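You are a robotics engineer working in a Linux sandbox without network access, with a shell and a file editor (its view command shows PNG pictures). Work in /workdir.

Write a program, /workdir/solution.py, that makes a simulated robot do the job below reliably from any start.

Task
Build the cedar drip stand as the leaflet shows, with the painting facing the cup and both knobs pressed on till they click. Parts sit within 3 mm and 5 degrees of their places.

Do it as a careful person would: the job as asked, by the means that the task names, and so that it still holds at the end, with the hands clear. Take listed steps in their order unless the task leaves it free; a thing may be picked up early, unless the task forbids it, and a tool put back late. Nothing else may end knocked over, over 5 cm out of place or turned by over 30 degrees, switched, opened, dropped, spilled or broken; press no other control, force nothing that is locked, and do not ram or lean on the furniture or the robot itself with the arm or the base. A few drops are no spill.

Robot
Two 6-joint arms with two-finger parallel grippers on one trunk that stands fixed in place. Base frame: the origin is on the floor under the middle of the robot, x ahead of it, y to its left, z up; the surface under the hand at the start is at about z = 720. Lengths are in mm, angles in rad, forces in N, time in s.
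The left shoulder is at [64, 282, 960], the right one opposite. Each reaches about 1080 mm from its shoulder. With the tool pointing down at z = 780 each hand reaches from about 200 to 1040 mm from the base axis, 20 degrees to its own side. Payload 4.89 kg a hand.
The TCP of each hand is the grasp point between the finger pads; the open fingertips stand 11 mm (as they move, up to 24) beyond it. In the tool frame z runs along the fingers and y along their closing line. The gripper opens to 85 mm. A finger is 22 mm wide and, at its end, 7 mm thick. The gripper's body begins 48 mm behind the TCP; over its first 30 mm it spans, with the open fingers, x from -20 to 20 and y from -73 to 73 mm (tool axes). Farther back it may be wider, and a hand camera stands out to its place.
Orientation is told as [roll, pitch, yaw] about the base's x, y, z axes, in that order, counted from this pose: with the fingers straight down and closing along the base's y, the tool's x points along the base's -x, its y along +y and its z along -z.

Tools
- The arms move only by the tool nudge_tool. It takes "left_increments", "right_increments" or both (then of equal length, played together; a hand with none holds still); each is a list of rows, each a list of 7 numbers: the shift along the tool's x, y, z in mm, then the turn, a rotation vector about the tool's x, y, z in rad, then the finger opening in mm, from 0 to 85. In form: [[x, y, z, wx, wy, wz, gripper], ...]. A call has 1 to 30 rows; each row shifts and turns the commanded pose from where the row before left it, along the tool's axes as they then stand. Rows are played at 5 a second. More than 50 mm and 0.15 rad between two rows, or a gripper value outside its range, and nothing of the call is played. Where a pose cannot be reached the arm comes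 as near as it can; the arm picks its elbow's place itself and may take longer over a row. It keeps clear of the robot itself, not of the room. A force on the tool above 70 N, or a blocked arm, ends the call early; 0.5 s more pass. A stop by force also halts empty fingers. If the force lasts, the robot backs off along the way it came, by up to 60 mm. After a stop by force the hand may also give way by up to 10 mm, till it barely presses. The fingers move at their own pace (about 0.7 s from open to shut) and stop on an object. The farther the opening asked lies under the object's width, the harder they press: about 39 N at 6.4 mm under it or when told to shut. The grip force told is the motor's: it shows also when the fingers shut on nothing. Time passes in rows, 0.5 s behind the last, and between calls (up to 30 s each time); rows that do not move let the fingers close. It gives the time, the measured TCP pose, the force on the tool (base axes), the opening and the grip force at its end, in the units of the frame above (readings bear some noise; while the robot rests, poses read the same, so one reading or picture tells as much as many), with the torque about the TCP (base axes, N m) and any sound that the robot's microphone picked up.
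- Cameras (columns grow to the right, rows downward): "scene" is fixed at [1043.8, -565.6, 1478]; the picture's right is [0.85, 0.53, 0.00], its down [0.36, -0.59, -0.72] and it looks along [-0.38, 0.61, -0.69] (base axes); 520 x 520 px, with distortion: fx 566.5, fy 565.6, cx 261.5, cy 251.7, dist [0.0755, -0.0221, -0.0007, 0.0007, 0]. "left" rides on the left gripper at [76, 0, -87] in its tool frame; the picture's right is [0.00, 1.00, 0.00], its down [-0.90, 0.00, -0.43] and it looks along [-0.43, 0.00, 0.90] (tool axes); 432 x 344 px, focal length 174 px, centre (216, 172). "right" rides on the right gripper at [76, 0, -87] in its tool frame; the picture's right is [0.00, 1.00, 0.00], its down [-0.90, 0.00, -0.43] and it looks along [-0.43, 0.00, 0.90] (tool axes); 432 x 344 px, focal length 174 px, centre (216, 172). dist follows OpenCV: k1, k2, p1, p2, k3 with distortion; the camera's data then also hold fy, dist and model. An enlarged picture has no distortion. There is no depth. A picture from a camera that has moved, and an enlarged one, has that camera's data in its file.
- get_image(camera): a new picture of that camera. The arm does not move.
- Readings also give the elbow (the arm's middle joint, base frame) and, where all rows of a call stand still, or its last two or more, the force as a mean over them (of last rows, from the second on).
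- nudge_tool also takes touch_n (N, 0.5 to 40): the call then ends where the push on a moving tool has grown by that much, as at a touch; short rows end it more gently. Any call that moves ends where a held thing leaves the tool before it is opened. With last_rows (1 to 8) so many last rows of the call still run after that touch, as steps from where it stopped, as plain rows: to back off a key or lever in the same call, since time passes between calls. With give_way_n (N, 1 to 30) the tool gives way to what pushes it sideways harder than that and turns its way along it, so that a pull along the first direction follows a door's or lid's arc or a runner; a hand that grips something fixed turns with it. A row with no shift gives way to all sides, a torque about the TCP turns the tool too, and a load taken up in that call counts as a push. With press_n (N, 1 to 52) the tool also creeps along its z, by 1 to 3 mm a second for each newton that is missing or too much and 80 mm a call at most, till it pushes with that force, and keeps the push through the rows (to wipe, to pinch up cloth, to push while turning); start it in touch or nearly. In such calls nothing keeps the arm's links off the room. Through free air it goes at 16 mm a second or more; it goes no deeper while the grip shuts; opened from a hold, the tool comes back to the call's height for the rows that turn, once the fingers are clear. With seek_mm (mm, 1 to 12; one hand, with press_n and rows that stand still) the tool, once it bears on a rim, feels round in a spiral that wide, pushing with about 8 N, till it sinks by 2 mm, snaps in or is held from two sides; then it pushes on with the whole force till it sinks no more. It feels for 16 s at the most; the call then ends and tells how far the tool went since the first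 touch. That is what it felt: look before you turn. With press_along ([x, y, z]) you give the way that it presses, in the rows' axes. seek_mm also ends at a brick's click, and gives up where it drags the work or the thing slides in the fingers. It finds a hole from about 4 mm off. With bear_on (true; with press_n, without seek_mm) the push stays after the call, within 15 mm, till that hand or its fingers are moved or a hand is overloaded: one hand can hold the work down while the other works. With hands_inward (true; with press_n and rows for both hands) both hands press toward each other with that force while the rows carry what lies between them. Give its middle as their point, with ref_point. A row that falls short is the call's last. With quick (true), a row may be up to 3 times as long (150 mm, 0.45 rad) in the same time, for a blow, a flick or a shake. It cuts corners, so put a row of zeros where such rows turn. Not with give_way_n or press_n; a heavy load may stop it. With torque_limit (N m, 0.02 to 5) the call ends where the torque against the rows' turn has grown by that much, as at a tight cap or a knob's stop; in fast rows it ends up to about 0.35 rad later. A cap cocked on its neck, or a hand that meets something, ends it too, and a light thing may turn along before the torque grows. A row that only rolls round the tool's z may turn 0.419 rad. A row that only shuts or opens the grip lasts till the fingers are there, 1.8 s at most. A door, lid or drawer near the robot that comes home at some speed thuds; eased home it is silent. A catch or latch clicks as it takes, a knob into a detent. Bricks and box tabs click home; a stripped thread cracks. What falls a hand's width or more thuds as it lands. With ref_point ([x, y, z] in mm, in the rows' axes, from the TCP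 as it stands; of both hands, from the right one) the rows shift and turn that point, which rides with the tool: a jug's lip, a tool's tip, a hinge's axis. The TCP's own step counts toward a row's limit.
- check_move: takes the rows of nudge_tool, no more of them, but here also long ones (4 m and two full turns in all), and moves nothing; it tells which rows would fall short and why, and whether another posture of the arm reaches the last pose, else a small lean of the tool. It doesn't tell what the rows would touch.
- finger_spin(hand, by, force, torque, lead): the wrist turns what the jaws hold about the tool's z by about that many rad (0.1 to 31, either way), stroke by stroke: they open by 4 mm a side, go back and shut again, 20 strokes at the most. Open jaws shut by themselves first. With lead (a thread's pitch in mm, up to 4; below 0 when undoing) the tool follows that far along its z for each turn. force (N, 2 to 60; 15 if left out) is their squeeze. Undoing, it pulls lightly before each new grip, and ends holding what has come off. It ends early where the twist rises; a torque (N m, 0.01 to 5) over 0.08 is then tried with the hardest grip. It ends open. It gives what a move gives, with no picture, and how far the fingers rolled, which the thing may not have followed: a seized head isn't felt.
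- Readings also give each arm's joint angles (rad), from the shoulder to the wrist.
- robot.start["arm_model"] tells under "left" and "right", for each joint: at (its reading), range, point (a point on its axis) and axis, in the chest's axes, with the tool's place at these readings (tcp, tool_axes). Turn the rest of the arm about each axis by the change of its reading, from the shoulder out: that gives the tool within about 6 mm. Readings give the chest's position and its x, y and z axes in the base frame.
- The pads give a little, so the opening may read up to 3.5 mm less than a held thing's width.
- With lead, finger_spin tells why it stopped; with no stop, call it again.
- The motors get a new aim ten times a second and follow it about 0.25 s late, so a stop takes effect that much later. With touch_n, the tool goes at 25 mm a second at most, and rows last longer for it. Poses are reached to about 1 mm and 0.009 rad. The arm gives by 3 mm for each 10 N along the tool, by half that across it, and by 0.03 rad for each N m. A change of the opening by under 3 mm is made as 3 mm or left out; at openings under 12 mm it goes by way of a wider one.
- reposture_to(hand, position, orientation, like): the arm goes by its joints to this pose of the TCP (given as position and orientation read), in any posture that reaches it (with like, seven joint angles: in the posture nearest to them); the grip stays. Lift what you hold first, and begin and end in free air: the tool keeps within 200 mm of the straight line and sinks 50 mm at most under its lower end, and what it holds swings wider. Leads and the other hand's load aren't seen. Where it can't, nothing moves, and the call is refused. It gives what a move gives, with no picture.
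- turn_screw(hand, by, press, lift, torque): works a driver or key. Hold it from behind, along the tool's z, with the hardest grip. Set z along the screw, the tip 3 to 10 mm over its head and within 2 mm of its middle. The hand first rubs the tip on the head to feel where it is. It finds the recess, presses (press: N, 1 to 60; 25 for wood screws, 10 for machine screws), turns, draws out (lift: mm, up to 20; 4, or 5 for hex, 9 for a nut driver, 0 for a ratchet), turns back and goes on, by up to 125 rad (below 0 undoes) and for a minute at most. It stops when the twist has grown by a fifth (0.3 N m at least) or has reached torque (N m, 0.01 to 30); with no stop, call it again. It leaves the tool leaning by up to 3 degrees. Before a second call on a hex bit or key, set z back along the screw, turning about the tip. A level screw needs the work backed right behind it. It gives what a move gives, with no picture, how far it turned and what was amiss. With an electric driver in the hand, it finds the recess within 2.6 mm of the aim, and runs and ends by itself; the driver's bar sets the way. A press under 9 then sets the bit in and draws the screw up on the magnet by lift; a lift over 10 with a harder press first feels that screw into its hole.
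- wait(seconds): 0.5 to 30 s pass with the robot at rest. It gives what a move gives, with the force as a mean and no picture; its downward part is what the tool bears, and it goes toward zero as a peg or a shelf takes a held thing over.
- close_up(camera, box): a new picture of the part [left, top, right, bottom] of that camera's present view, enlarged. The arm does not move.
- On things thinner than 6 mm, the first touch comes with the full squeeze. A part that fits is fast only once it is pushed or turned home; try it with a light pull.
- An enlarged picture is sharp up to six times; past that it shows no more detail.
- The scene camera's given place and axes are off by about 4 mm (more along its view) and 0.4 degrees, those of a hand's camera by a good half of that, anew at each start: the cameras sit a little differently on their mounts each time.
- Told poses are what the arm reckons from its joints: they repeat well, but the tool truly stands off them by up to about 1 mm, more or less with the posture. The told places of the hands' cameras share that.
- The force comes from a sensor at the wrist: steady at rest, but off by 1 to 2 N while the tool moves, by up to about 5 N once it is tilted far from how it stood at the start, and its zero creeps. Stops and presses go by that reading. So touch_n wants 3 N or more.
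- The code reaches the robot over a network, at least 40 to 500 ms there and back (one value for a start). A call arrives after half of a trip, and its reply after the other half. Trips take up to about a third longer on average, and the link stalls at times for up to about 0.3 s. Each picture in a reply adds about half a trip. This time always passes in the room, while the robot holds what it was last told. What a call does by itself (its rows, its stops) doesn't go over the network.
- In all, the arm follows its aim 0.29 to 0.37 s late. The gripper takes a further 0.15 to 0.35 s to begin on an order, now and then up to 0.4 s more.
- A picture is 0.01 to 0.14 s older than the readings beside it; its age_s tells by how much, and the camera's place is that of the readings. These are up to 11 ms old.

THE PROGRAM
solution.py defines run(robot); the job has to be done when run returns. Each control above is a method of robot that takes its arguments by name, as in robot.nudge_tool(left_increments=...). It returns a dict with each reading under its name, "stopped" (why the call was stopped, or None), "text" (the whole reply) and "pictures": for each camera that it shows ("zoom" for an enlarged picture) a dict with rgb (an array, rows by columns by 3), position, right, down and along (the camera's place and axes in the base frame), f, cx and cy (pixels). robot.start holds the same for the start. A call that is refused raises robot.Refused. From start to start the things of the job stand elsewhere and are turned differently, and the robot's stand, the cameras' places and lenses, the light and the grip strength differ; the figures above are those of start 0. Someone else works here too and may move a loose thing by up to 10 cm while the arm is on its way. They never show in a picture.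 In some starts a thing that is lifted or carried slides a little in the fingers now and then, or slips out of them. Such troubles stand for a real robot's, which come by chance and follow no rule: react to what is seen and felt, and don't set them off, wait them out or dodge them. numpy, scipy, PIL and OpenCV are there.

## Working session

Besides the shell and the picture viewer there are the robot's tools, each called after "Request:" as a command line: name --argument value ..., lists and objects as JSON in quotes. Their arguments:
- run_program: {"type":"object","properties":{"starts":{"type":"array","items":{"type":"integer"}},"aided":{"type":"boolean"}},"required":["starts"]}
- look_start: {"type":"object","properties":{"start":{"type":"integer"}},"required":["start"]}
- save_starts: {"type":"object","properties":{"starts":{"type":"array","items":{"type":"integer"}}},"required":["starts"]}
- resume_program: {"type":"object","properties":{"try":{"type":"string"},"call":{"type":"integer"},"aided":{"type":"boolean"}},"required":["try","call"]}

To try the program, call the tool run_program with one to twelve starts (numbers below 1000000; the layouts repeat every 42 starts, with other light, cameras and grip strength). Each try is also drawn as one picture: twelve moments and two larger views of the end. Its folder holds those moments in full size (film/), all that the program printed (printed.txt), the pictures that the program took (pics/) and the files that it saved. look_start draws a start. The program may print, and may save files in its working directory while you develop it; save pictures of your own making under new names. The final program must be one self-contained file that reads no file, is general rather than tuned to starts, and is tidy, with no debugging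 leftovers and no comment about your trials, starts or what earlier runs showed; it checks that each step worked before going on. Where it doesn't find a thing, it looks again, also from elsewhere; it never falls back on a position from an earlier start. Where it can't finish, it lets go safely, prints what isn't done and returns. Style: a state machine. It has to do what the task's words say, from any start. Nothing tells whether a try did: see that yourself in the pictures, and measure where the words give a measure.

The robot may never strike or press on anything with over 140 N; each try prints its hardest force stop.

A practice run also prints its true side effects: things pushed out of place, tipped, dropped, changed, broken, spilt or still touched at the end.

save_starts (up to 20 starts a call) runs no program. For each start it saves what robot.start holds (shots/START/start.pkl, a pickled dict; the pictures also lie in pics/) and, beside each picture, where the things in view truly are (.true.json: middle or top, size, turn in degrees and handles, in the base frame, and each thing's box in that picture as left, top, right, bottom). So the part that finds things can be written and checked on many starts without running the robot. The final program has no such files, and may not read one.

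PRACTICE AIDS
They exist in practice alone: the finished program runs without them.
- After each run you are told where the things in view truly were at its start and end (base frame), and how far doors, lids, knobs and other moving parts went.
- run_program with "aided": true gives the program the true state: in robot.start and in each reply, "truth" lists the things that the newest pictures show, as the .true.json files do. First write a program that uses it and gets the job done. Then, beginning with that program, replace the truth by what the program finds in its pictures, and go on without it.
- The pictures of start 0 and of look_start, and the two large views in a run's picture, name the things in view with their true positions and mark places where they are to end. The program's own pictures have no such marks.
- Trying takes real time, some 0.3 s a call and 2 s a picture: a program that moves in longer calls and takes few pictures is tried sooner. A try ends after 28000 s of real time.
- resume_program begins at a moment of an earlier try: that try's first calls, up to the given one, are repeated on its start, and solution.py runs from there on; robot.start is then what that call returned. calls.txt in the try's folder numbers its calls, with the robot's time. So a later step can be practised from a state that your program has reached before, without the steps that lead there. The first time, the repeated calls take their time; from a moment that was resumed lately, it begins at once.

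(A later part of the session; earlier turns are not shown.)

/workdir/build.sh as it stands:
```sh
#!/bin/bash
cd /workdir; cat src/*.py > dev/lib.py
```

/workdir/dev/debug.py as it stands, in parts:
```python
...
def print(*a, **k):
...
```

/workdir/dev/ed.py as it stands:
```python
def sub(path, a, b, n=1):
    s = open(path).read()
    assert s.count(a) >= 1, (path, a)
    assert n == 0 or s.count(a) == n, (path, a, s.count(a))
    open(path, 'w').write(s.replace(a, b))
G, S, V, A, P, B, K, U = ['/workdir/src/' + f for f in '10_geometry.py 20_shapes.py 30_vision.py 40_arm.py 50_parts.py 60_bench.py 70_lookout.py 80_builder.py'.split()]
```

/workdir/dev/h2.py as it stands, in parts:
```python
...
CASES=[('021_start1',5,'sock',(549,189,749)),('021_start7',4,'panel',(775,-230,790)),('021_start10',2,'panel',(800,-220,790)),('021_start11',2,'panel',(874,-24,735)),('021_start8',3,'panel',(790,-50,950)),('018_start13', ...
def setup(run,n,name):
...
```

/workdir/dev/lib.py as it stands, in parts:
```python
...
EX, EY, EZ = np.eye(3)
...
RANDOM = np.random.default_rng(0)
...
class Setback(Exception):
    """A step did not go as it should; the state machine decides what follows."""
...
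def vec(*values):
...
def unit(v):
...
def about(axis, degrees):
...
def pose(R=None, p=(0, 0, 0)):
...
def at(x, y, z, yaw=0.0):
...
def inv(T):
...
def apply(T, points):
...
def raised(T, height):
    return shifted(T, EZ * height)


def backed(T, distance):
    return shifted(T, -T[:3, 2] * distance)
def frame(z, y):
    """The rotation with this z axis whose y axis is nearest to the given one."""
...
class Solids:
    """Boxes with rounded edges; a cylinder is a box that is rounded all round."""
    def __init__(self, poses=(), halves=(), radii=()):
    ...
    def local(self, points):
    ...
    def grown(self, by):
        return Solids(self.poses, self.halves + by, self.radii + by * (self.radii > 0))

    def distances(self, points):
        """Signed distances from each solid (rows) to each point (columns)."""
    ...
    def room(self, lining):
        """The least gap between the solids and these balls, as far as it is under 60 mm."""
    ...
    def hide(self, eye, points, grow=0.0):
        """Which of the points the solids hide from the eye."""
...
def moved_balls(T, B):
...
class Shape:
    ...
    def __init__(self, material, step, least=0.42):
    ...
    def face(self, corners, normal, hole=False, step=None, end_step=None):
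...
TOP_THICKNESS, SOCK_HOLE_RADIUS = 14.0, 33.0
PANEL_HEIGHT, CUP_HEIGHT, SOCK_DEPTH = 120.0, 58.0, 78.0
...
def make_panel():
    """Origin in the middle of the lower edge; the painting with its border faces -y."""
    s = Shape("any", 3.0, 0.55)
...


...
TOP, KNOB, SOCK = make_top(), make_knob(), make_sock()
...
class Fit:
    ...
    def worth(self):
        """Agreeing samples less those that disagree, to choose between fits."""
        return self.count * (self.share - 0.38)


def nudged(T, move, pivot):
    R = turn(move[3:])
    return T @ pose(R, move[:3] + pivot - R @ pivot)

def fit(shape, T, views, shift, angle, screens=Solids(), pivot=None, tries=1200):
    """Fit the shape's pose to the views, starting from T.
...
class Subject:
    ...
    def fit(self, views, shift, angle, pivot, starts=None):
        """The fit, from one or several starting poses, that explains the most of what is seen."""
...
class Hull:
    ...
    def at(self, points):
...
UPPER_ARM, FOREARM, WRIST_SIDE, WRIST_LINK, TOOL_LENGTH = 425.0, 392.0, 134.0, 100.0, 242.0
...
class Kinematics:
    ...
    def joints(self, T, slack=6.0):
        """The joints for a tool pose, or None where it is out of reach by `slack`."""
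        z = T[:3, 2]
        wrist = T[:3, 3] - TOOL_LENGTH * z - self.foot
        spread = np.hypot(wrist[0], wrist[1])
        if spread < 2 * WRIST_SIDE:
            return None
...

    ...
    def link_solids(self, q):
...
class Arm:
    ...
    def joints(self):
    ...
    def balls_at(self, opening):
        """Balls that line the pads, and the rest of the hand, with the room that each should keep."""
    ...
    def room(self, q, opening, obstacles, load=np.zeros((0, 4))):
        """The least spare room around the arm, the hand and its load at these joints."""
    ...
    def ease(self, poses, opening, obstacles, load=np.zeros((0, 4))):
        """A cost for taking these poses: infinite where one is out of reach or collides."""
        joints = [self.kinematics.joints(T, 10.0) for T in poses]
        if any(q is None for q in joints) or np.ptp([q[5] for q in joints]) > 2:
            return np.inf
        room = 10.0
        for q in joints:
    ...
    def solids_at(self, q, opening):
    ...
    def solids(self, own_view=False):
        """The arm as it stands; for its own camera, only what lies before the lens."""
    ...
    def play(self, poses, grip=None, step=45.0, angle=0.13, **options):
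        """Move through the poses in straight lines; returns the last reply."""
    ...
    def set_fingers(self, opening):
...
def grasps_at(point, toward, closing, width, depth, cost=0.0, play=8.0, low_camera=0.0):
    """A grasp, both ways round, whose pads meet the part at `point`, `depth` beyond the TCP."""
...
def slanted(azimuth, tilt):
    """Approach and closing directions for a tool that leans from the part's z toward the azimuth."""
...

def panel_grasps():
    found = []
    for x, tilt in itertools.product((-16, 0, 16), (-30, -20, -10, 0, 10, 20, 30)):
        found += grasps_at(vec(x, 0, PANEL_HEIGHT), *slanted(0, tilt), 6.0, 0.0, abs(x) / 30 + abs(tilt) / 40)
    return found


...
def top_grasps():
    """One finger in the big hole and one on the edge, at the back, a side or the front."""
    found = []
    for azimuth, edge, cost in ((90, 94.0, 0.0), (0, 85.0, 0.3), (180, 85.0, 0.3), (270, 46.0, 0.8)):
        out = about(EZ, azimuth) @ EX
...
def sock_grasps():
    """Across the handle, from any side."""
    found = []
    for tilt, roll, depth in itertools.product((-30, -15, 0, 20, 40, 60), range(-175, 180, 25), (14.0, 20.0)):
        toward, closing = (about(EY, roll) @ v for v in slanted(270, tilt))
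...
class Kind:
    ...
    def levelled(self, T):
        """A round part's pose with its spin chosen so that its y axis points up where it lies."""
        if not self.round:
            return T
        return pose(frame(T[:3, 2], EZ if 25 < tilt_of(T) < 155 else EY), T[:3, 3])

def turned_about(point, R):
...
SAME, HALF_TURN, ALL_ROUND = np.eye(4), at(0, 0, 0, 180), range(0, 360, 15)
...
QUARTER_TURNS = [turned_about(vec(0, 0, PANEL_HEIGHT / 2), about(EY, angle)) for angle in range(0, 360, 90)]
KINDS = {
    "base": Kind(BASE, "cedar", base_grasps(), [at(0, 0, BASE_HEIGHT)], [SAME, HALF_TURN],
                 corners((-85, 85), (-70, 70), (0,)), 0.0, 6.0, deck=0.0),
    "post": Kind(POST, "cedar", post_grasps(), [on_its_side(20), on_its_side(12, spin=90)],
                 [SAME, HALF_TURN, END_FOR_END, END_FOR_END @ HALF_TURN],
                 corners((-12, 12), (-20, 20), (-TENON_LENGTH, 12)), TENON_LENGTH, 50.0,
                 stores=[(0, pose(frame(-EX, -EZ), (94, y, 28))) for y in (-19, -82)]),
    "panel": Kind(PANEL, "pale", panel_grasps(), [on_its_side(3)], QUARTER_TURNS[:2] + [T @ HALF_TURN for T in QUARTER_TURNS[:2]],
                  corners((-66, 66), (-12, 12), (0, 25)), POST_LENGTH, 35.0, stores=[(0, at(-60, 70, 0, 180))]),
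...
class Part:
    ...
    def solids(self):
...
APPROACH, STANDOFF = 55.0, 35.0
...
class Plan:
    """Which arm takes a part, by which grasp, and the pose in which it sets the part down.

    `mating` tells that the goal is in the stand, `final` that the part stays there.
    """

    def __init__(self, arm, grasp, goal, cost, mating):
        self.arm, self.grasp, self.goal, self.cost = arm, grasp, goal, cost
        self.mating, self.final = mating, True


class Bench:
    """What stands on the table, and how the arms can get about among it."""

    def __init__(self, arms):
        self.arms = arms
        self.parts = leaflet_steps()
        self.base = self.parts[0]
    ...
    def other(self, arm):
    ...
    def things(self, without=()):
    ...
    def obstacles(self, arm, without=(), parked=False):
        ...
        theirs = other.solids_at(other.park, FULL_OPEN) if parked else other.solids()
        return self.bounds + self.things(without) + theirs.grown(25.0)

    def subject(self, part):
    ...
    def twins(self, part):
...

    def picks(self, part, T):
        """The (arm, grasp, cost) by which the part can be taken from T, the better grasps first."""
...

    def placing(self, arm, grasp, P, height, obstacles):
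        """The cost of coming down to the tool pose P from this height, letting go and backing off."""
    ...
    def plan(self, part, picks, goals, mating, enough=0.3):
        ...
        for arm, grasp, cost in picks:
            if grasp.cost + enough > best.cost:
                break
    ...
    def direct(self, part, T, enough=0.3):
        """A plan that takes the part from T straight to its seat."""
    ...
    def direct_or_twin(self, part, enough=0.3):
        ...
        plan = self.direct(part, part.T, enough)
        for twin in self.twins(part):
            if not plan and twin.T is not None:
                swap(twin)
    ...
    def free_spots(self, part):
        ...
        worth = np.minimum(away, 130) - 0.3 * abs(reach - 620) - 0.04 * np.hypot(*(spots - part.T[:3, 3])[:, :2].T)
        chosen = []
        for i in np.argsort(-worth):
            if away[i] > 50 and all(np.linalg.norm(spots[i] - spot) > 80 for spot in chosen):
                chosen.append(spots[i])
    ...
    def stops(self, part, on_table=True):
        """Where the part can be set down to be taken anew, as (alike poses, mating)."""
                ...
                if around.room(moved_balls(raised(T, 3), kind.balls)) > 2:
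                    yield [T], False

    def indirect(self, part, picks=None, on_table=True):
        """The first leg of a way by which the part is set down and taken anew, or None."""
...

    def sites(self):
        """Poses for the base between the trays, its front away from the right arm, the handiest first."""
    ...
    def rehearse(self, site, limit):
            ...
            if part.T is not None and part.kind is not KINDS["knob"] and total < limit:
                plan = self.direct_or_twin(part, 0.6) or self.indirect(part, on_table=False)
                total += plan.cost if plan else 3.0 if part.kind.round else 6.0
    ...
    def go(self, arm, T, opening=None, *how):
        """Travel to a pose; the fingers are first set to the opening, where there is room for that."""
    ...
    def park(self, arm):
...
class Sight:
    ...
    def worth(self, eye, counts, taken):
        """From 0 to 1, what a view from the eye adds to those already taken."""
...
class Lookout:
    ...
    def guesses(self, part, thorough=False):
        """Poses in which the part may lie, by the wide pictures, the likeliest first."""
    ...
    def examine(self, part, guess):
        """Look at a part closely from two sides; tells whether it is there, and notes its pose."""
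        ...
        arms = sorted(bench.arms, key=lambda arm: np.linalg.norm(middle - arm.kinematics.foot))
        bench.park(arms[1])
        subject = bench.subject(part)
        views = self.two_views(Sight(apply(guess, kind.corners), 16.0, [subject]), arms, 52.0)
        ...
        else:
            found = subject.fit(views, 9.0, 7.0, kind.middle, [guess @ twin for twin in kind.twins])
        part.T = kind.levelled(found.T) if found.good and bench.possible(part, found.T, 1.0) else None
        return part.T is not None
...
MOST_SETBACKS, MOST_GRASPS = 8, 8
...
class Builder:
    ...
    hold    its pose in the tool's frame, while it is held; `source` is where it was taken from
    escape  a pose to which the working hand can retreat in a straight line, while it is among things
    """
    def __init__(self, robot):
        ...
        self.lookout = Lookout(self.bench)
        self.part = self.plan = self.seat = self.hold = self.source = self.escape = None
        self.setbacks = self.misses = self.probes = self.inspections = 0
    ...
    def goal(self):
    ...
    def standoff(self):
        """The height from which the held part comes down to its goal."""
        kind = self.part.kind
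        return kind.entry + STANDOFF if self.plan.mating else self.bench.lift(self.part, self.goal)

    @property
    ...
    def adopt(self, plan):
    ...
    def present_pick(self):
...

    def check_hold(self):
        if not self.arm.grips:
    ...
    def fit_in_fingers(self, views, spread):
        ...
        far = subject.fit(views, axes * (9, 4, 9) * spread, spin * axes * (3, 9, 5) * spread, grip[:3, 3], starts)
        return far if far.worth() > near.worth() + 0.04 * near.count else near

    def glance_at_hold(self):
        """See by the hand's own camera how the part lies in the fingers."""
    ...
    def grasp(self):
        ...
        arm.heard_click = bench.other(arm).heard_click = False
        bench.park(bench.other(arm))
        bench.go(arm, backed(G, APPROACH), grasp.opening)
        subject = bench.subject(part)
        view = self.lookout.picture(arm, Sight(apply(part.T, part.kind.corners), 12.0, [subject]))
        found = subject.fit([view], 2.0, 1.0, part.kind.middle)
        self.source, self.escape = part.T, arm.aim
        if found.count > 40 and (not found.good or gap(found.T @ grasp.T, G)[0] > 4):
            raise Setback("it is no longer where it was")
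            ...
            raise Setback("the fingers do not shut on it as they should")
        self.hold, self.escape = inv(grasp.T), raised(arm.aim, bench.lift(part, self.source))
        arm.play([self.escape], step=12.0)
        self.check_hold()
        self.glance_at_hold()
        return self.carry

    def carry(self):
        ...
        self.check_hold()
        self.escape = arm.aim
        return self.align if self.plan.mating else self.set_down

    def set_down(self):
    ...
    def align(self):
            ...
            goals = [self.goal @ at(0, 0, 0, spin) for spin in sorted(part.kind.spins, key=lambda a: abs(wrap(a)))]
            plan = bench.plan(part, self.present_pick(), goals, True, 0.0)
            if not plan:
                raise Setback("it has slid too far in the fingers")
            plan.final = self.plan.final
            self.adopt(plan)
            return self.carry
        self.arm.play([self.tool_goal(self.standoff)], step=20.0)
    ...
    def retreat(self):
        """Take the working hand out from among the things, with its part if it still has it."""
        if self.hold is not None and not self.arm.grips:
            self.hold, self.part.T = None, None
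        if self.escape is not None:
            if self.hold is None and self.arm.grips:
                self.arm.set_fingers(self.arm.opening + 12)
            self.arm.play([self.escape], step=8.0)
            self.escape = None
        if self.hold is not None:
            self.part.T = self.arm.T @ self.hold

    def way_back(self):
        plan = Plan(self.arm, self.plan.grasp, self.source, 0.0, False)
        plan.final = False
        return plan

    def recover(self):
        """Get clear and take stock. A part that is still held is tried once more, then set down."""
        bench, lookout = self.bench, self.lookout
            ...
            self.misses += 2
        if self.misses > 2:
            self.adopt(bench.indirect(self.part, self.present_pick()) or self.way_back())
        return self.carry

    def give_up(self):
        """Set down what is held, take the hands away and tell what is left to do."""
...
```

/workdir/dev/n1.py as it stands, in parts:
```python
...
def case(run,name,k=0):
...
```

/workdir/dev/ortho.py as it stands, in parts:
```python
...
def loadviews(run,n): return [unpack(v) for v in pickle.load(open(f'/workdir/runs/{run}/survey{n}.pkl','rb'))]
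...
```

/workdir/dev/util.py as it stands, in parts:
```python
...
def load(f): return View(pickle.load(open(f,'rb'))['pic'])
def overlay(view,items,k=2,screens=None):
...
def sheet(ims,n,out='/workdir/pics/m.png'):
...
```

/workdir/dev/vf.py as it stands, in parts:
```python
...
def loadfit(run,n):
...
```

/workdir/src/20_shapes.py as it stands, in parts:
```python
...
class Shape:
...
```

View /workdir/pics/m.png

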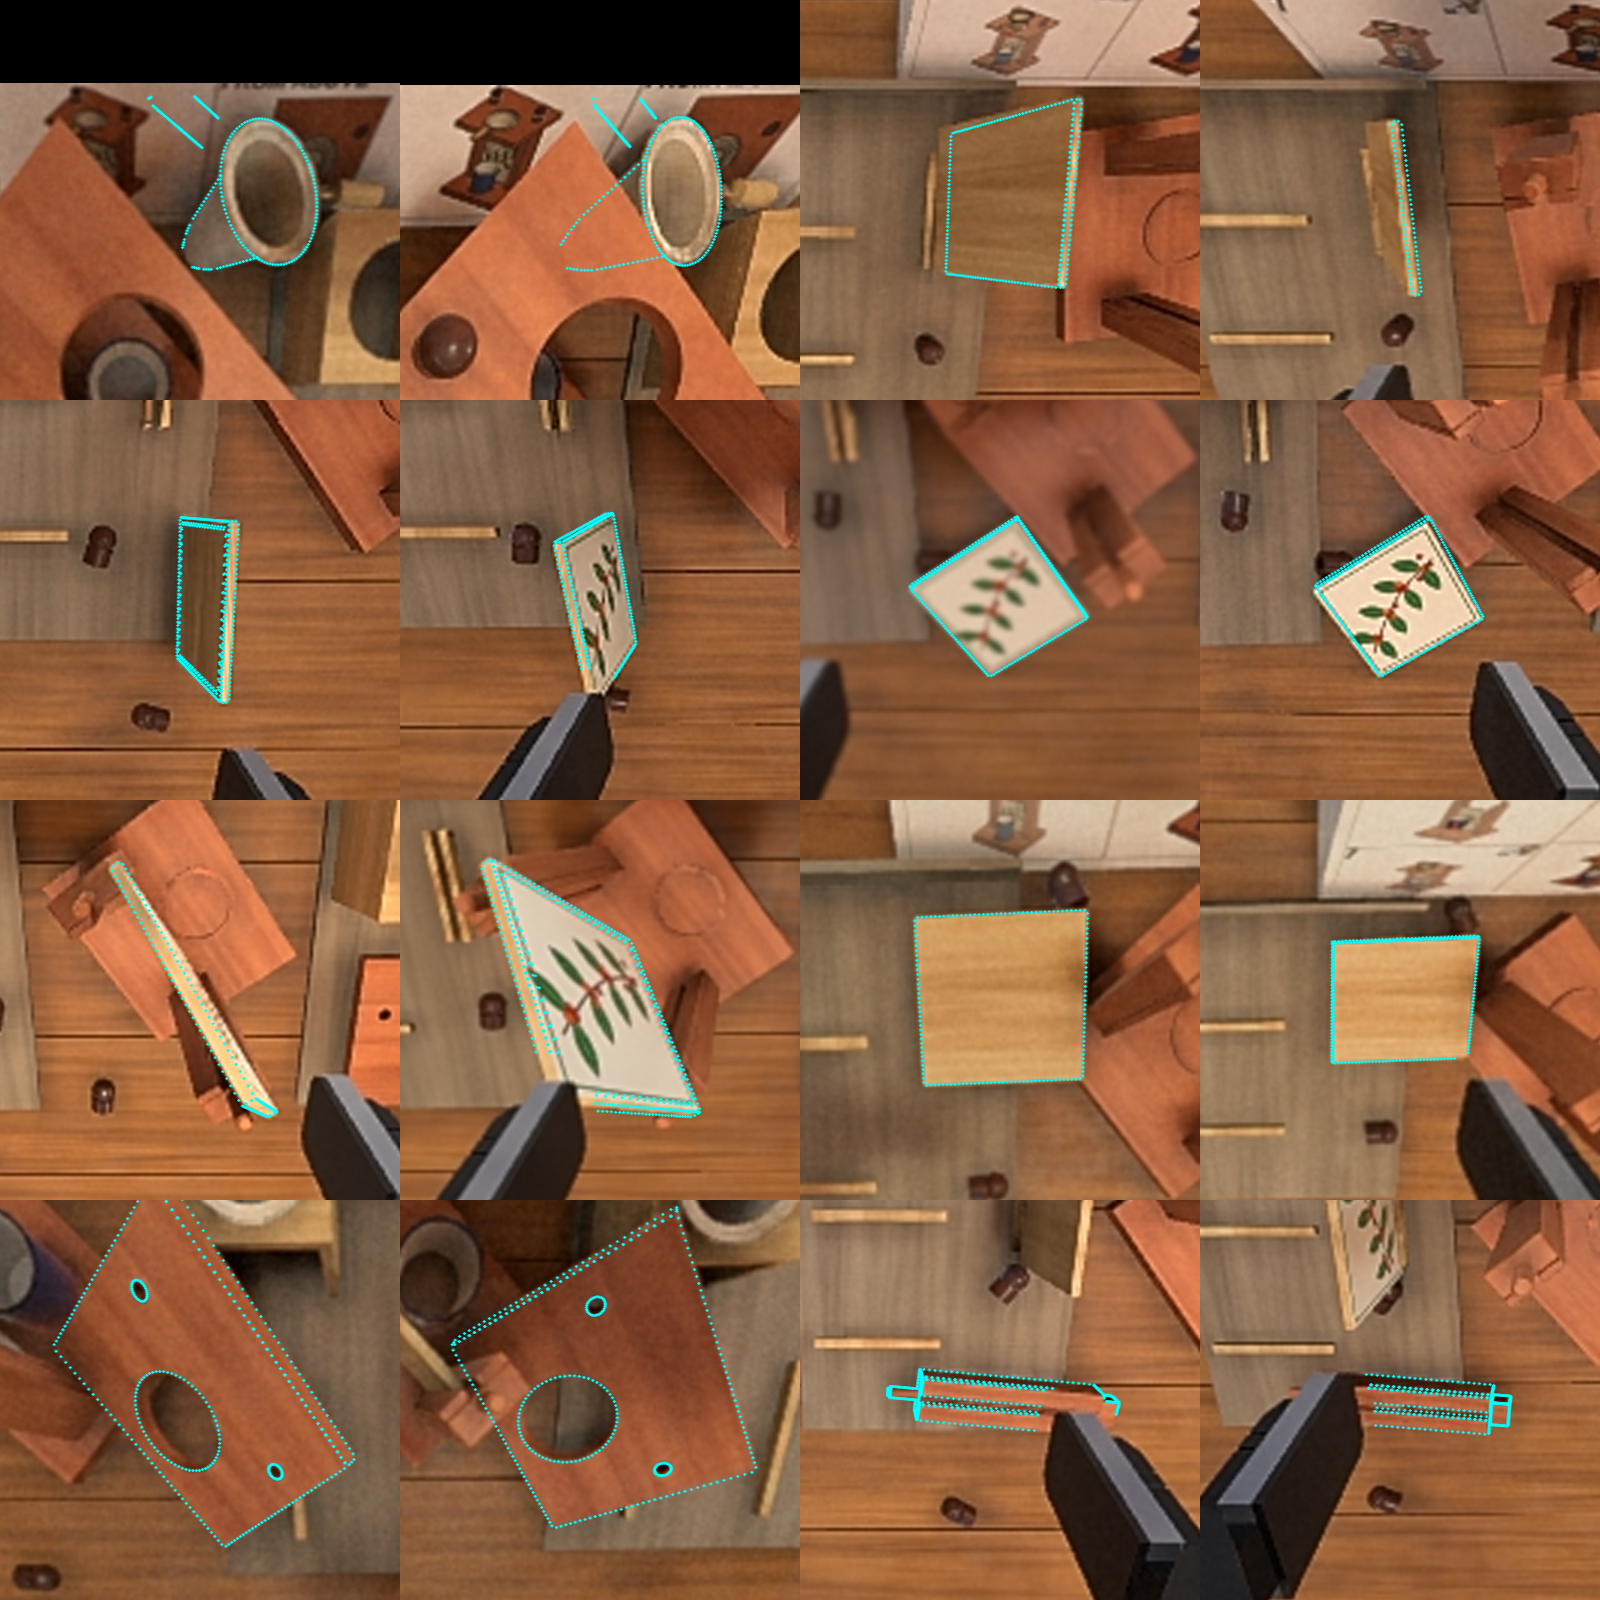

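```bash
cd /workdir/dev && cat > pt.py <<'EOF'
from vf import *
import re,os
ims=[]; seen=set(); store={}
for path in sorted(glob.glob('/workdir/runs/0[12]*_start*/log.txt')):
    run=path.split('/')[-2]; st=int(run.split('start')[1])
    if st in seen: continue
    L=open(path).read(); best=None
    for m in list(re.finditer(r'fit#(\d+) panel views \d share (\S+)',L))[:7]:
        try: d=loadfit(run+'/../'+run,int(m.group(1)))
        except Exception as e: continue
        for v in d['views']:
            e=apply(inv(d['found']),v.eye)-(0,0,60); c=-e[1]/np.linalg.norm(e)
            g=np.stack(np.meshgrid(np.linspace(-55,55,165),[-3],np.linspace(120,0,180),indexing='ij'),-1)[:,0].transpose(1,0,2)
            P=apply(d['found'],g); vis=(v.shows(P[::9,::9].reshape(-1,3))&~d['screens'].hide(v.eye,P[::9,::9].reshape(-1,3))).mean()
            if best is None or c*vis**3>best[0]: best=c*vis**3,sample(v.rgb,v.project(P)[0]).astype(np.uint8),sample(np.dstack([v.warmth,v.redness,v.light]),v.project(P)[0])
    if best: seen.add(st); im=best[1].copy(); cv2.putText(im,str(st),(4,14),0,.5,(255,0,0)); ims.append(im); store[st]=best[2]
sheet(ims,7); pickle.dump(store,open('paint.pkl','wb'))
EOF
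python pt.py
```

```text
(no output)
```

View /workdir/pics/m.png

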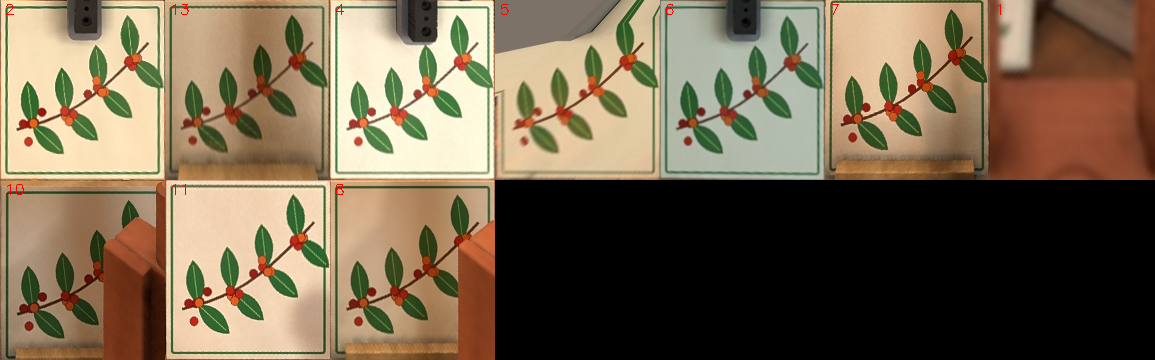

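```bash
cd /workdir/dev && cat > pt2.py <<'EOF'
from vf import *
st=pickle.load(open('paint.pkl','rb'))
for k in (4,11,2):
    a=st[k]; g=(a[...,0]<-0.15)&(a[...,2]<150); g[:9]=g[-9:]=False; g[:,:9]=g[:,-9:]=False
    g=ndimage.binary_opening(ndimage.binary_closing(g,iterations=1),iterations=1); lab,n=ndimage.label(g); out=[]
    for i in range(1,n+1):
        yx=np.argwhere(lab==i)
        if len(yx)<150: continue
        P=np.column_stack([-55+yx[:,1]*110/164,120-yx[:,0]*120/179]); c=P.mean(0); w,V=np.linalg.eigh(np.cov(P.T))
        out.append((round(c[0],1),round(c[1],1),round(np.degrees(np.arctan2(V[1,1],V[0,1]))%180),round(2*w[1]**.5,1),round(2*w[0]**.5,1)))
    print(k,[tuple(map(float,o)) for o in sorted(out)])
EOF
python pt2.py
```

```text
4 [(-35.7, 52.4, 96.0, 11.6, 5.7), (-22.8, 26.7, 137.0, 11.8, 5.8), (-12.6, 61.0, 96.0, 12.1, 5.6), (1.6, 34.3, 135.0, 9.5, 5.9), (10.4, 77.4, 101.0, 11.1, 5.8), (23.8, 50.1, 136.0, 10.5, 6.1), (31.5, 96.1, 96.0, 12.3, 5.6), (43.3, 71.0, 122.0, 8.9, 6.0)]
11 [(-35.1, 52.6, 95.0, 11.6, 5.6), (-22.3, 26.8, 137.0, 12.0, 5.8), (-12.0, 61.1, 97.0, 12.1, 5.6), (2.1, 34.4, 135.0, 9.7, 6.0), (11.1, 77.6, 103.0, 11.0, 5.7), (24.4, 50.3, 136.0, 10.5, 6.0), (32.2, 96.3, 97.0, 12.0, 5.6), (43.7, 71.5, 119.0, 8.6, 5.7)]
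2 [(-35.4, 52.1, 95.0, 11.8, 5.8), (-22.8, 26.7, 136.0, 11.8, 5.8), (-12.4, 60.9, 97.0, 12.0, 5.7), (1.7, 34.2, 134.0, 9.5, 5.9), (10.6, 77.4, 102.0, 10.8, 5.7), (23.8, 50.1, 135.0, 10.4, 6.0), (31.7, 95.8, 96.0, 12.1, 5.7), (43.6, 70.9, 122.0, 8.7, 5.8)]
```

```bash
cd /workdir && cp -r src bak/src_021a && cd dev && cat > /tmp/e1.py <<'EOF'
from ed import *
sub(S,'''    return s


def make_cup():''','''    leaf = [(13, 0, 0), (5, 0, 5.2), (-5, 0, 5.2), (-13, 0, 0), (-5, 0, -5.2), (5, 0, -5.2)]
    for x, z, slope in ((-35.4, 52.4, 96), (-12.4, 61, 97), (10.6, 77.4, 101), (31.7, 96, 96),
                        (-22.7, 26.7, 136), (2.5, 33.4, 135), (24.4, 49.7, 136)):
        s.face(apply(pose(about(EY, -slope), (x, -3, z)), leaf), -EY, step=4.0)
    return s


def make_cup():''')
sub(S,'the painting with its border faces -y."""','the painting, leaves within a border, faces -y."""')
sub(V,'''        return self.count * (self.share - 0.38)
''','''        return self.count * (self.share - 0.38)

    def unless(self, other):
        """This fit, unless the other one is clearly better."""
        return other if other.worth() > self.worth() + 0.04 * self.count else self
''')
sub(P,'''def panel_grasps():
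    found = []
    for x, tilt in itertools.product((-16, 0, 16), (-30, -20, -10, 0, 10, 20, 30)):
        found += grasps_at(vec(x, 0, PANEL_HEIGHT), *slanted(0, tilt), 6.0, 0.0, abs(x) / 30 + abs(tilt) / 40)
    return found
''','''def edge_grasps(T, halves, width, cost):
    """By the faces of a board that lies in T's x-y plane, at any edge or corner."""
    found = []
    for x, y, azimuth in itertools.product((-0.85, -0.45, 0, 0.45, 0.85), (-0.85, -0.45, 0, 0.45, 0.85), range(0, 360, 30)):
        point, out = vec(x, y, 0) * halves, about(EZ, azimuth) @ EX
        if 0.85 in (abs(x), abs(y)) and unit(point) @ out > 0.7:
            found += grasps_at(apply(T, point), T[:3, :3] @ -out, T[:3, 2], width, 10.0, cost + abs(x * y), 8.0)
    return found


def panel_grasps():
    found = edge_grasps(pose(about(EX, 90), (0, 0, PANEL_HEIGHT / 2)), vec(55, 60, 0), 6.0, 3.0)
    for x, tilt in itertools.product((-16, 0, 16), (-30, -20, -10, 0, 10, 20, 30)):
        found += grasps_at(vec(x, 0, PANEL_HEIGHT), *slanted(0, tilt), 6.0, 0.0, abs(x) / 30 + abs(tilt) / 40)
    return found
''')
sub(P,'''at the back, a side or the front."""
    found = []
''','''at the back, a side or the front; else by its faces."""
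    found = edge_grasps(at(0, 0, TOP_THICKNESS / 2), vec(85, 70, 0), TOP_THICKNESS, 4.0)
''')
sub(P,'''    """Across the handle, from any side."""
    found = []
''','''    """Across the handle, from any side; failing that, across the ring or by its wall."""
    found = []
    for azimuth, tilt in itertools.product(range(0, 360, 30), (30, 60, 90, 120, 150)):
        found += grasps_at(vec(0, 0, 3.3), *slanted(azimuth, tilt), 75.6, 4.0, 5.0, 4.7)
    for azimuth, tilt in itertools.product(range(0, 360, 30), (-35, 0, 35)):
        found += grasps_at(about(EZ, azimuth) @ vec(0, 33, 3.3), *slanted(azimuth, tilt), 9.0, 14.0, 6.0, 6.0)
''')
sub(P,'''        """A round part's pose with its spin chosen so that its y axis points up where it lies."""
        if not self.round:
            return T
''','''        """Of the poses that are all one, that in which the top board's z, or a round part's y, points up."""
        if self.shape is TOP and T[2, 2] < 0:
            return T @ turned_about(self.middle, about(EY, 180))
        if not self.round:
            return T
''')
sub(P,"QUARTER_TURNS[:2] + [T @ HALF_TURN for T in QUARTER_TURNS[:2]],","QUARTER_TURNS + [T @ HALF_TURN for T in QUARTER_TURNS],")
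sub(K,'''            found = subject.fit(views, 9.0, 7.0, kind.middle, [guess @ twin for twin in kind.twins])
''','''            found = subject.fit(views, 9.0, 7.0, kind.middle, [guess, guess])
            found = found.unless(subject.fit(views, 9.0, 7.0, kind.middle, [found.T @ twin for twin in kind.twins]))
''')
sub(K,'''        bench.park(arms[1])
        subject''','''        arms = [arm for arm in arms if arm is not bench.giver]
        for arm in arms[1:]:
            bench.park(arm)
        subject''')
sub(B,'''    `mating` tells that the goal is in the stand, `final` that the part stays there.
''','''    `mating` tells that the goal is in the stand, `final` that the part stays there,
    `aloft` that the part is not set down but held out there to the other hand.
''')
sub(B,'''    def __init__(self, arm, grasp, goal, cost, mating):
        self.arm, self.grasp, self.goal, self.cost = arm, grasp, goal, cost
        self.mating, self.final = mating, True
''','''    def __init__(self, arm, grasp, goal, cost, mating, final=True, aloft=False):
        self.arm, self.grasp, self.goal, self.cost = arm, grasp, goal, cost
        self.mating, self.final, self.aloft = mating, final, aloft
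''')
sub(B,'''    """What stands on the table, and how the arms can get about among it."""
''','''    """What stands on the table, and how the arms can get about among it.

    `giver` is the arm that holds a part out to the other one, if any does.
    """
''')
sub(B,'''        self.arms = arms
''','''        self.arms, self.giver = arms, None
''')
sub(B,'''        return self.bounds + self.things(without) + theirs.grown(25.0)
''','''        if other is self.giver and not parked:
            return self.beside(other, other.joints, other.opening + 16, without)
        return self.bounds + self.things(without) + theirs.grown(25.0)

    def beside(self, giver, q, opening, without):
        """The obstacles for an arm that works close to the other one, which is at these joints."""
        links = giver.kinematics.link_solids(q).grown(10.0)
        return self.bounds + self.things(without) + giver.solids_at(q, opening).grown(3.0) + links
''')
s=open(B).read(); i=s.index('    def picks('); j=s.index('    def placing(')
open(B,'w').write(s[:i]+'''    def taking(self, part, arm, grasp, T, obstacles, lift):
        """The cost of coming up to the part at T, shutting the fingers on it and lifting it."""
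        G = T @ grasp.T
        cost = arm.ease([G, backed(G, APPROACH / 2), backed(G, APPROACH)], grasp.opening, obstacles)
        if cost == np.inf or part.kind.shape.solids.room(moved_balls(grasp.T, arm.balls_at(grasp.width)[1])) < -3.2:
            return np.inf
        return max(cost, arm.ease([G, raised(G, lift / 2), raised(G, lift)], grasp.width, obstacles))

    def picks(self, part, T):
        """The (arm, grasp, cost) by which the part can be taken from T, the better grasps first."""
        arms = [(arm, self.obstacles(arm, [part], not self.giver)) for arm in self.arms if arm is not self.giver]
        lift = 0.0 if self.giver else self.lift(part, T)
        for grasp, (arm, around) in itertools.product(part.kind.grasps, arms):
            cost = self.taking(part, arm, grasp, T, around, lift)
            if cost < np.inf:
                yield arm, grasp, grasp.cost + cost

'''+s[j:])
sub(B,'''        for twin in self.twins(part):
            if not plan and twin.T is not None:''','''        for twin in self.twins(part):
            if not plan and twin.T is not None and not self.giver:''')
sub(B,'''            if away[i] > 50 and all(''','''            if away[i] > 50 and inland[i] and all(''')
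sub(B,'''        chosen = []
''','''        inland, chosen = self.table.grown(-np.array([90, 130, 0])).distances(spots - 20 * EZ)[0] < 0, []
''')
sub(G,'''        return Solids(self.poses, self.halves + by, self.radii + by * (self.radii > 0))''','''        return Solids(self.poses, self.halves + by, self.radii + by * (self.radii > 0))''')
sub(B,'''self.table.grown(-np.array([90, 130, 0])).distances(spots - 20 * EZ)[0] < 0''','''(abs(self.table.local(spots)[0]) < self.table.halves - (90, 130, -50)).all(1)''')
sub(B,'''                    yield [T], False
''','''                    yield [T @ at(0, 0, 0, spin) for spin in kind.spins], False
''')
s=open(B).read(); i=s.index('    def indirect('); j=s.index('    def sites(')
open(B,'w').write(s[:i]+'''    def stopover(self, part, picks, on_table=True):
        """The first leg of a way by which the part is set down and taken anew, or None."""
        giver, self.giver, found = self.giver, None, None
        for goals, mating in self.stops(part, on_table) if picks else []:
            first = self.plan(part, picks, goals, mating, 0.6)
            second = first and self.direct(part, part.kind.levelled(first.goal), 0.6)
            if second:
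                found = Plan(first.arm, first.grasp, first.goal, first.cost + second.cost + 1.0, mating, final=False)
                break
        self.giver = giver
        return found

    def offers(self, part, arm, grasp):
        """Poses in which the arm can hold the part out, each with the obstacles for the other arm."""
        around, load = self.obstacles(arm, [part], parked=True), moved_balls(inv(grasp.T), part.kind.balls)
        for tilt, azimuth, roll in itertools.product((55, 72, 35), (60, 85, 35), range(0, 360, 30)):
            R = frame(*slanted(180 + arm.kinematics.side * azimuth, tilt)) @ about(EZ, roll) @ grasp.T[:3, :3].T
            T = pose(R, apply(self.middle, (170, 0, 220)) - R @ part.kind.middle)
            P = T @ grasp.T
            if arm.ease([P, backed(P, APPROACH)], grasp.opening, around, load) < 0.3:
                yield T, self.beside(arm, arm.kinematics.joints(P), grasp.width + 16, [part])

    def handover(self, part, picks, finals, twice):
        """The first leg of a way by which the part goes to the other hand, or there and back, or None.

        `finals` holds for each arm the grasps with which it can build the part in.
        """
        for arm, grasp, cost in sorted(picks, key=lambda pick: pick[2])[:24:2]:
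            taker = self.other(arm)
            untried = list(RANDOM.permutation(part.kind.grasps)[:80] if twice else finals[taker])
            for T, around in self.offers(part, arm, grasp) if untried and (finals[arm] or not twice) else []:
                for onward in [g for g in untried if self.taking(part, taker, g, T, around, 0.0) < 0.45]:
                    if not twice or self.handover(part, [(taker, onward, 0.0)], finals, False):
                        return Plan(arm, grasp, T, cost, False, final=False, aloft=True)
                    untried.remove(onward)
        return None

    def indirect(self, part, picks=None):
        """The first leg of a way by which the part comes into a grasp that it can be built in with, or None."""
        picks, seats = picks or list(self.picks(part, part.T)), self.seats(part)
        if part.kind.round or part is self.base:
            return self.stopover(part, picks)
        finals = {arm: [g for g in part.kind.grasps if picks and self.plan(part, [(arm, g, 0.0)], seats, True)]
                  for arm in self.arms}
        return (self.stopover(part, picks, on_table=False) or self.handover(part, picks, finals, False)
                or self.stopover(part, picks) or self.handover(part, picks, finals, True))

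'''+s[j:])
sub(B,"or self.indirect(part, on_table=False)","or self.stopover(part, list(self.picks(part, part.T)), False)")
sub(B,'''            if grasp.cost + enough > best.cost:''','''            if grasp.cost + enough > best.cost:''')
sub(A,'''        joints = [self.kinematics.joints(T, 10.0) for T in poses]
        if any(q is None for q in joints) or np.ptp([q[5] for q in joints]) > 2:
            return np.inf
''','''        joints = list(itertools.takewhile(np.any, (self.kinematics.joints(T, 10.0) for T in poses)))
        if len(joints) < len(poses) or np.ptp([q[5] for q in joints]) > 2:
            return np.inf
''')
sub(A,'''        wrist = T[:3, 3] - TOOL_LENGTH * z - self.foot
        spread = np.hypot(wrist[0], wrist[1])
        if spread < 2 * WRIST_SIDE:''','''        wrist = T[:3, 3] - TOOL_LENGTH * z - self.foot
        spread = np.hypot(wrist[0], wrist[1])
        if spread < 2 * WRIST_SIDE or z[2] > 0.05:''')
# builder
sub(U,'''    escape  a pose''','''    given   the plan and the hold of the arm that holds the part out, while the other one takes it
    escape  a pose''')
sub(U,"self.source = self.escape = None","self.source = self.given = self.escape = None")
sub(U,'''        kind = self.part.kind
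        return kind.entry + STANDOFF if self.plan.mating else self.bench.lift(self.part, self.goal)
''','''        if self.plan.mating:
            return self.part.kind.entry + STANDOFF
        return 0.0 if self.plan.aloft else self.bench.lift(self.part, self.goal)
''')
sub(U,'''    def check_hold(self):''','''    def way_on(self):
        """A plan for the part as it is held now, or None."""
        bench, part = self.bench, self.part
        part.T, picks = self.arm.T @ self.hold, self.present_pick()
        return (part is self.due and bench.plan(part, picks, bench.seats(part), True)) or bench.indirect(part, picks)

    def check_hold(self):''')
sub(U,'''        return far if far.worth() > near.worth() + 0.04 * near.count else near
''','''        found = near.unless(far)
        if kind is KINDS["panel"] and len(views) > 1:
            found = found.unless(subject.fit(views, 3.0, 2.0, kind.middle, [found.T @ twin for twin in kind.twins[2::2]]))
        return found
''')
sub(U,'''        bench.park(bench.other(arm))
        bench.go(arm, backed(G, APPROACH), grasp.opening)
''','''        if not bench.giver:
            bench.park(bench.other(arm))
            self.source = part.T
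        bench.go(arm, backed(G, APPROACH), grasp.opening)
''')
sub(U,"        self.source, self.escape = part.T, arm.aim\n","        self.escape = arm.aim\n")
sub(U,'''        self.hold, self.escape = inv(grasp.T), raised(arm.aim, bench.lift(part, self.source))
        arm.play([self.escape], step=12.0)
        self.check_hold()
        self.glance_at_hold()
        return self.carry
''','''        self.hold = inv(grasp.T)
        return self.lift

    def lift(self):
        """Take the part up from where it lies, or let the hand that held it out go."""
        bench, giver = self.bench, self.bench.giver
        if giver:
            self.escape, self.given = None, None
            giver.set_fingers(giver.opening + 16)
            giver.play([backed(giver.aim, APPROACH)], step=12.0)
            bench.giver = None
            bench.park(giver)
        else:
            self.escape = raised(self.arm.aim, bench.lift(self.part, self.source))
            self.arm.play([self.escape], step=12.0)
        self.check_hold()
        self.glance_at_hold()
        return self.carry
''')
sub(U,'''        return self.align if self.plan.mating else self.set_down
''','''        return self.align if self.plan.mating else self.hold_out if self.plan.aloft else self.set_down

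    def hold_out(self):
        """Let the other hand look at the part in this one's fingers, and choose how to take it over."""
        bench, part = self.bench, self.part
        bench.giver, self.given, self.escape = self.arm, (self.plan, self.hold), None
        self.glance_at_hold()
        if not self.lookout.examine(part, self.arm.T @ self.hold):
            raise Setback("it is not made out in the fingers")
        self.check_hold()
        self.given = self.plan, inv(self.arm.T) @ part.T
        plan = bench.direct(part, part.T) or bench.indirect(part)
        if not plan or part.grasped >= MOST_GRASPS:
            raise Setback("the other hand cannot take it over")
        self.adopt(plan)
        self.hold = None
        return self.grasp
''')
sub(U,'''            plan = bench.plan(part, self.present_pick(), goals, True, 0.0)
            if not plan:
                raise Setback("it has slid too far in the fingers")
            plan.final = self.plan.final
            self.adopt(plan)
''','''            plan = bench.plan(part, self.present_pick(), goals, True, 0.0)
            if plan:
                plan.final = self.plan.final
            self.adopt(plan or self.way_on() or self.way_back())
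''')
sub(U,'''        if self.hold is not None and not self.arm.grips:
            self.hold, self.part.T = None, None
        if self.escape is not None:
            if self.hold is None and self.arm.grips:
                self.arm.set_fingers(self.arm.opening + 12)
            self.arm.play([self.escape], step=8.0)
            self.escape = None
        if self.hold is not None:
            self.part.T = self.arm.T @ self.hold

    def way_back(self):
        plan = Plan(self.arm, self.plan.grasp, self.source, 0.0, False)
        plan.final = False
        return plan
''','''        if self.escape is not None:
            if self.hold is None and self.arm.opening < self.plan.grasp.opening - 3:
                self.arm.set_fingers(max(self.arm.opening + 12, self.plan.grasp.opening))
            self.arm.play([self.escape], step=8.0)
            self.escape = None
        if self.given:
            (self.plan, self.hold), self.given = self.given, None
            self.bench.park(self.bench.other(self.arm))
        self.bench.giver = None
        if self.hold is not None:
            self.hold, self.part.T = (self.hold, self.arm.T @ self.hold) if self.arm.grips else (None, None)

    def way_back(self):
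        return Plan(self.arm, self.plan.grasp, self.source, 0.0, False, final=False)
''')
sub(U,'''        if self.misses > 2:
            self.adopt(bench.indirect(self.part, self.present_pick()) or self.way_back())
''','''        if self.misses > 2:
            self.adopt(bench.indirect(self.part, self.present_pick()) or self.way_back())
        elif self.plan.aloft:
            self.adopt(self.way_on() or self.way_back())
''')
EOF
PYTHONPATH=. python /tmp/e1.py && ../build.sh && python names.py; python -c "
from lib import *
for k,v in KINDS.items(): print(k,len(v.grasps),len(v.shape.samples))"
```

```text
undefined set()
unused []
self attrs undefined {'LOW', 'append', 'sort', 'HIGH', 'STEP', 'ROW'}
unused consts []
long [681, 789, 820, 1118, 1139, 1255, 1345, 1354, 1442, 1574, 2074, 2112, 2346, 2393]
base 2 691
post 448 1289
panel 138 838
cup 624 244
top 176 904
knob 2352 211
sock 552 37
```

```bash
cd /workdir/dev && cat > n2.py <<'EOF'
from n1 import *
import h2
def tell(p): return 'None' if not p else f'{p.arm.name} aloft {p.aloft} final {p.final} cost {p.cost:.1f} grasp {p.grasp.T[:3,3].round()} {p.grasp.T[:3,2].round(2)} goal {show(p.goal)} tool {(p.goal@p.grasp.T)[:3,2].round(2)}'
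def chain(b,be,part):
    for leg in range(4):
        t=time.time(); p=be.direct(part,part.T) or be.indirect(part); print('   ',round(time.time()-t,1),tell(p))
        for a in be.arms: a.aim=a.kinematics.chain(a.park)[0]; a.readings[a.name+'_opening']=85.
        be.giver=None
        if not p or p.final: break
        part.T=part.kind.levelled(p.goal)
        if p.aloft: be.giver=p.arm; p.arm.aim=p.goal@p.grasp.T; p.arm.readings[p.arm.name+'_opening']=p.grasp.width
if __name__=='__main__':
  for run,name,k in CASES:
    b,be,part=case(run,name,k); print('==',run,name,show(part.T)); chain(b,be,part)
  for run,n,name,tr in h2.CASES[:5]+h2.CASES[6:7]:
    b,be,part=h2.setup(run,n,name); part.grasped=1; G=b.lookout.guesses(part,True)[0]; kind=part.kind
    f=Subject(kind.shape,G,be.things([part])).fit(b.lookout.overview,6.,5.,kind.middle,[G@t for t in kind.twins]); part.T=kind.levelled(f.T); print('==',run,name,show(part.T),round(f.share,2)); chain(b,be,part)
EOF
python n2.py
```

```text
== 021_start3 second post [905.53 -78.47 740.23] yaw 165.30 z [-10.36 -99.46   0.13]
    9.3 right aloft True final False cost 1.5 grasp [ 20.   0. 110.] [-1.  0. -0.] goal [964.3  -37.44 880.23] yaw -120.00 z [-18.46  68.02  70.94] tool [ 0.41  0.71 -0.57]
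    0.0 left aloft False final True cost 0.5 grasp [ -0. -10. 141.] [ 0.    0.72 -0.69] goal [810.89  45.45 740.  ] yaw -140.64 z [  0.   0. 100.] tool [ 0.46 -0.56 -0.69]
== 021_start7 cup [931.91 482.7  743.93] yaw 69.95 z [ 93.58 -34.16   8.74]
    0.2 None
== 021_start10 second knob [ 915.37 -188.99  751.39] yaw 180.00 z [  0.87 -39.18 -92.  ]
    2.3 right aloft False final False cost 4.1 grasp [ -0. -16.  18.] [ 0.  1. -0.] goal [ 684.   -312.04  739.2 ] yaw 180.00 z [  0.   -99.76   6.98] tool [-0.   -0.07 -1.  ]
    0.4 right aloft False final True cost 1.1 grasp [ 0. 14. 30.] [-0.   -0.77 -0.64] goal [621.58 -71.12 914.  ] yaw 25.49 z [  0.   0. 100.] tool [ 0.33 -0.69 -0.64]
== 021_start11 first knob [834.63 -95.74 741.54] yaw 169.55 z [ 16.5   89.5  -41.43]
    2.5 None
== 021_start1 sock [547.77 181.07 789.39] yaw -155.52 z [-20.11  48.84  84.91] 0.78
    5.3 right aloft True final False cost 6.1 grasp [17. 29. 17.] [ 0.  0. -1.] goal [877.15  56.23 968.65] yaw -74.81 z [-40.96 -70.94  57.36] tool [ 0.41  0.71 -0.57]
    0.0 left aloft False final True cost 1.0 grasp [ -6. -70.  20.] [ 0.42  0.   -0.91] goal [652.6   97.29 914.  ] yaw -134.65 z [  0.   0. 100.] tool [-0.3  -0.3  -0.91]
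== 021_start7 panel [ 766.17 -244.79  735.42] yaw -179.03 z [-6.44 52.6  84.8 ] 0.7
    0.2 right aloft False final True cost 4.8 grasp [-25.   0. 121.] [-0. -0. -1.] goal [792.5  -85.12 740.  ] yaw -171.60 z [  0.   0. 100.] tool [ 0.  0. -1.]
== 021_start10 panel [ 736.48 -160.25  784.21] yaw -64.73 z [99.82  5.99 -0.11] 0.76
    1.9 right aloft True final False cost 3.0 grasp [57.  0. 60.] [-1.  0.  0.] goal [889.94 -57.02 915.43] yaw -120.00 z [-60.66  68.14  40.96] tool [ 0.41  0.71 -0.57]
    0.0 left aloft False final True cost 0.0 grasp [  0.   0. 120.] [ 0.  0. -1.] goal [668.57 -30.82 740.  ] yaw -139.32 z [  0.   0. 100.] tool [ 0.  0. -1.]
== 021_start11 panel [823.95 -54.48 746.52] yaw -57.31 z [ 83.13  53.07 -16.52] 0.59
    0.1 None
== 021_start8 panel [737.98 -57.69 884.3 ] yaw -147.96 z [63.95 42.55 64.03] 0.63
    1.5 left aloft True final False cost 3.0 grasp [57.  0. 60.] [-1.  0.  0.] goal [986.86  12.47 897.44] yaw 120.00 z [-18.46 -68.02  70.94] tool [ 0.41 -0.71 -0.57]
    0.0 right aloft False final True cost 0.3 grasp [  0.   0. 120.] [ 0.  0. -1.] goal [787.77 -47.22 740.  ] yaw -144.27 z [  0.   0. 100.] tool [ 0.  0. -1.]
== 021_start1 top board [724.55 217.47 779.11] yaw 35.57 z [ 43.54 -35.99  82.52] 0.72
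    0.0 left aloft False final True cost 0.0 grasp [ 0. 39. 17.] [ 0.  0. -1.] goal [669.    80.79 900.  ] yaw -134.31 z [  0.   0. 100.] tool [ 0.  0. -1.]
```

```bash
cd /workdir/dev && cat > n3.py <<'EOF'
from n1 import *
b,be,part=case('021_start7','cup',0); print(show(be.middle))
import os
n=max(int(re.findall(r'\d+',f)[0]) for f in os.listdir('/workdir/runs/021_start7') if f.startswith('survey'))
vs=loadviews('021_start7',n); s=Shape('any',6.); s.block((-365,415),(-545,560),(-40,0)); s.block((-400,700),(560,1200),(0,200)); s.block((-100,700),(620,1200),(0,390)); s.screens=Solids()
sheet([overlay(v,[(s,be.middle)],2) for v in vs[:2]],2)
EOF
python n3.py
```

```text
[834.96 -66.23 720.  ] yaw -0.23 z [  0.   0. 100.]
```

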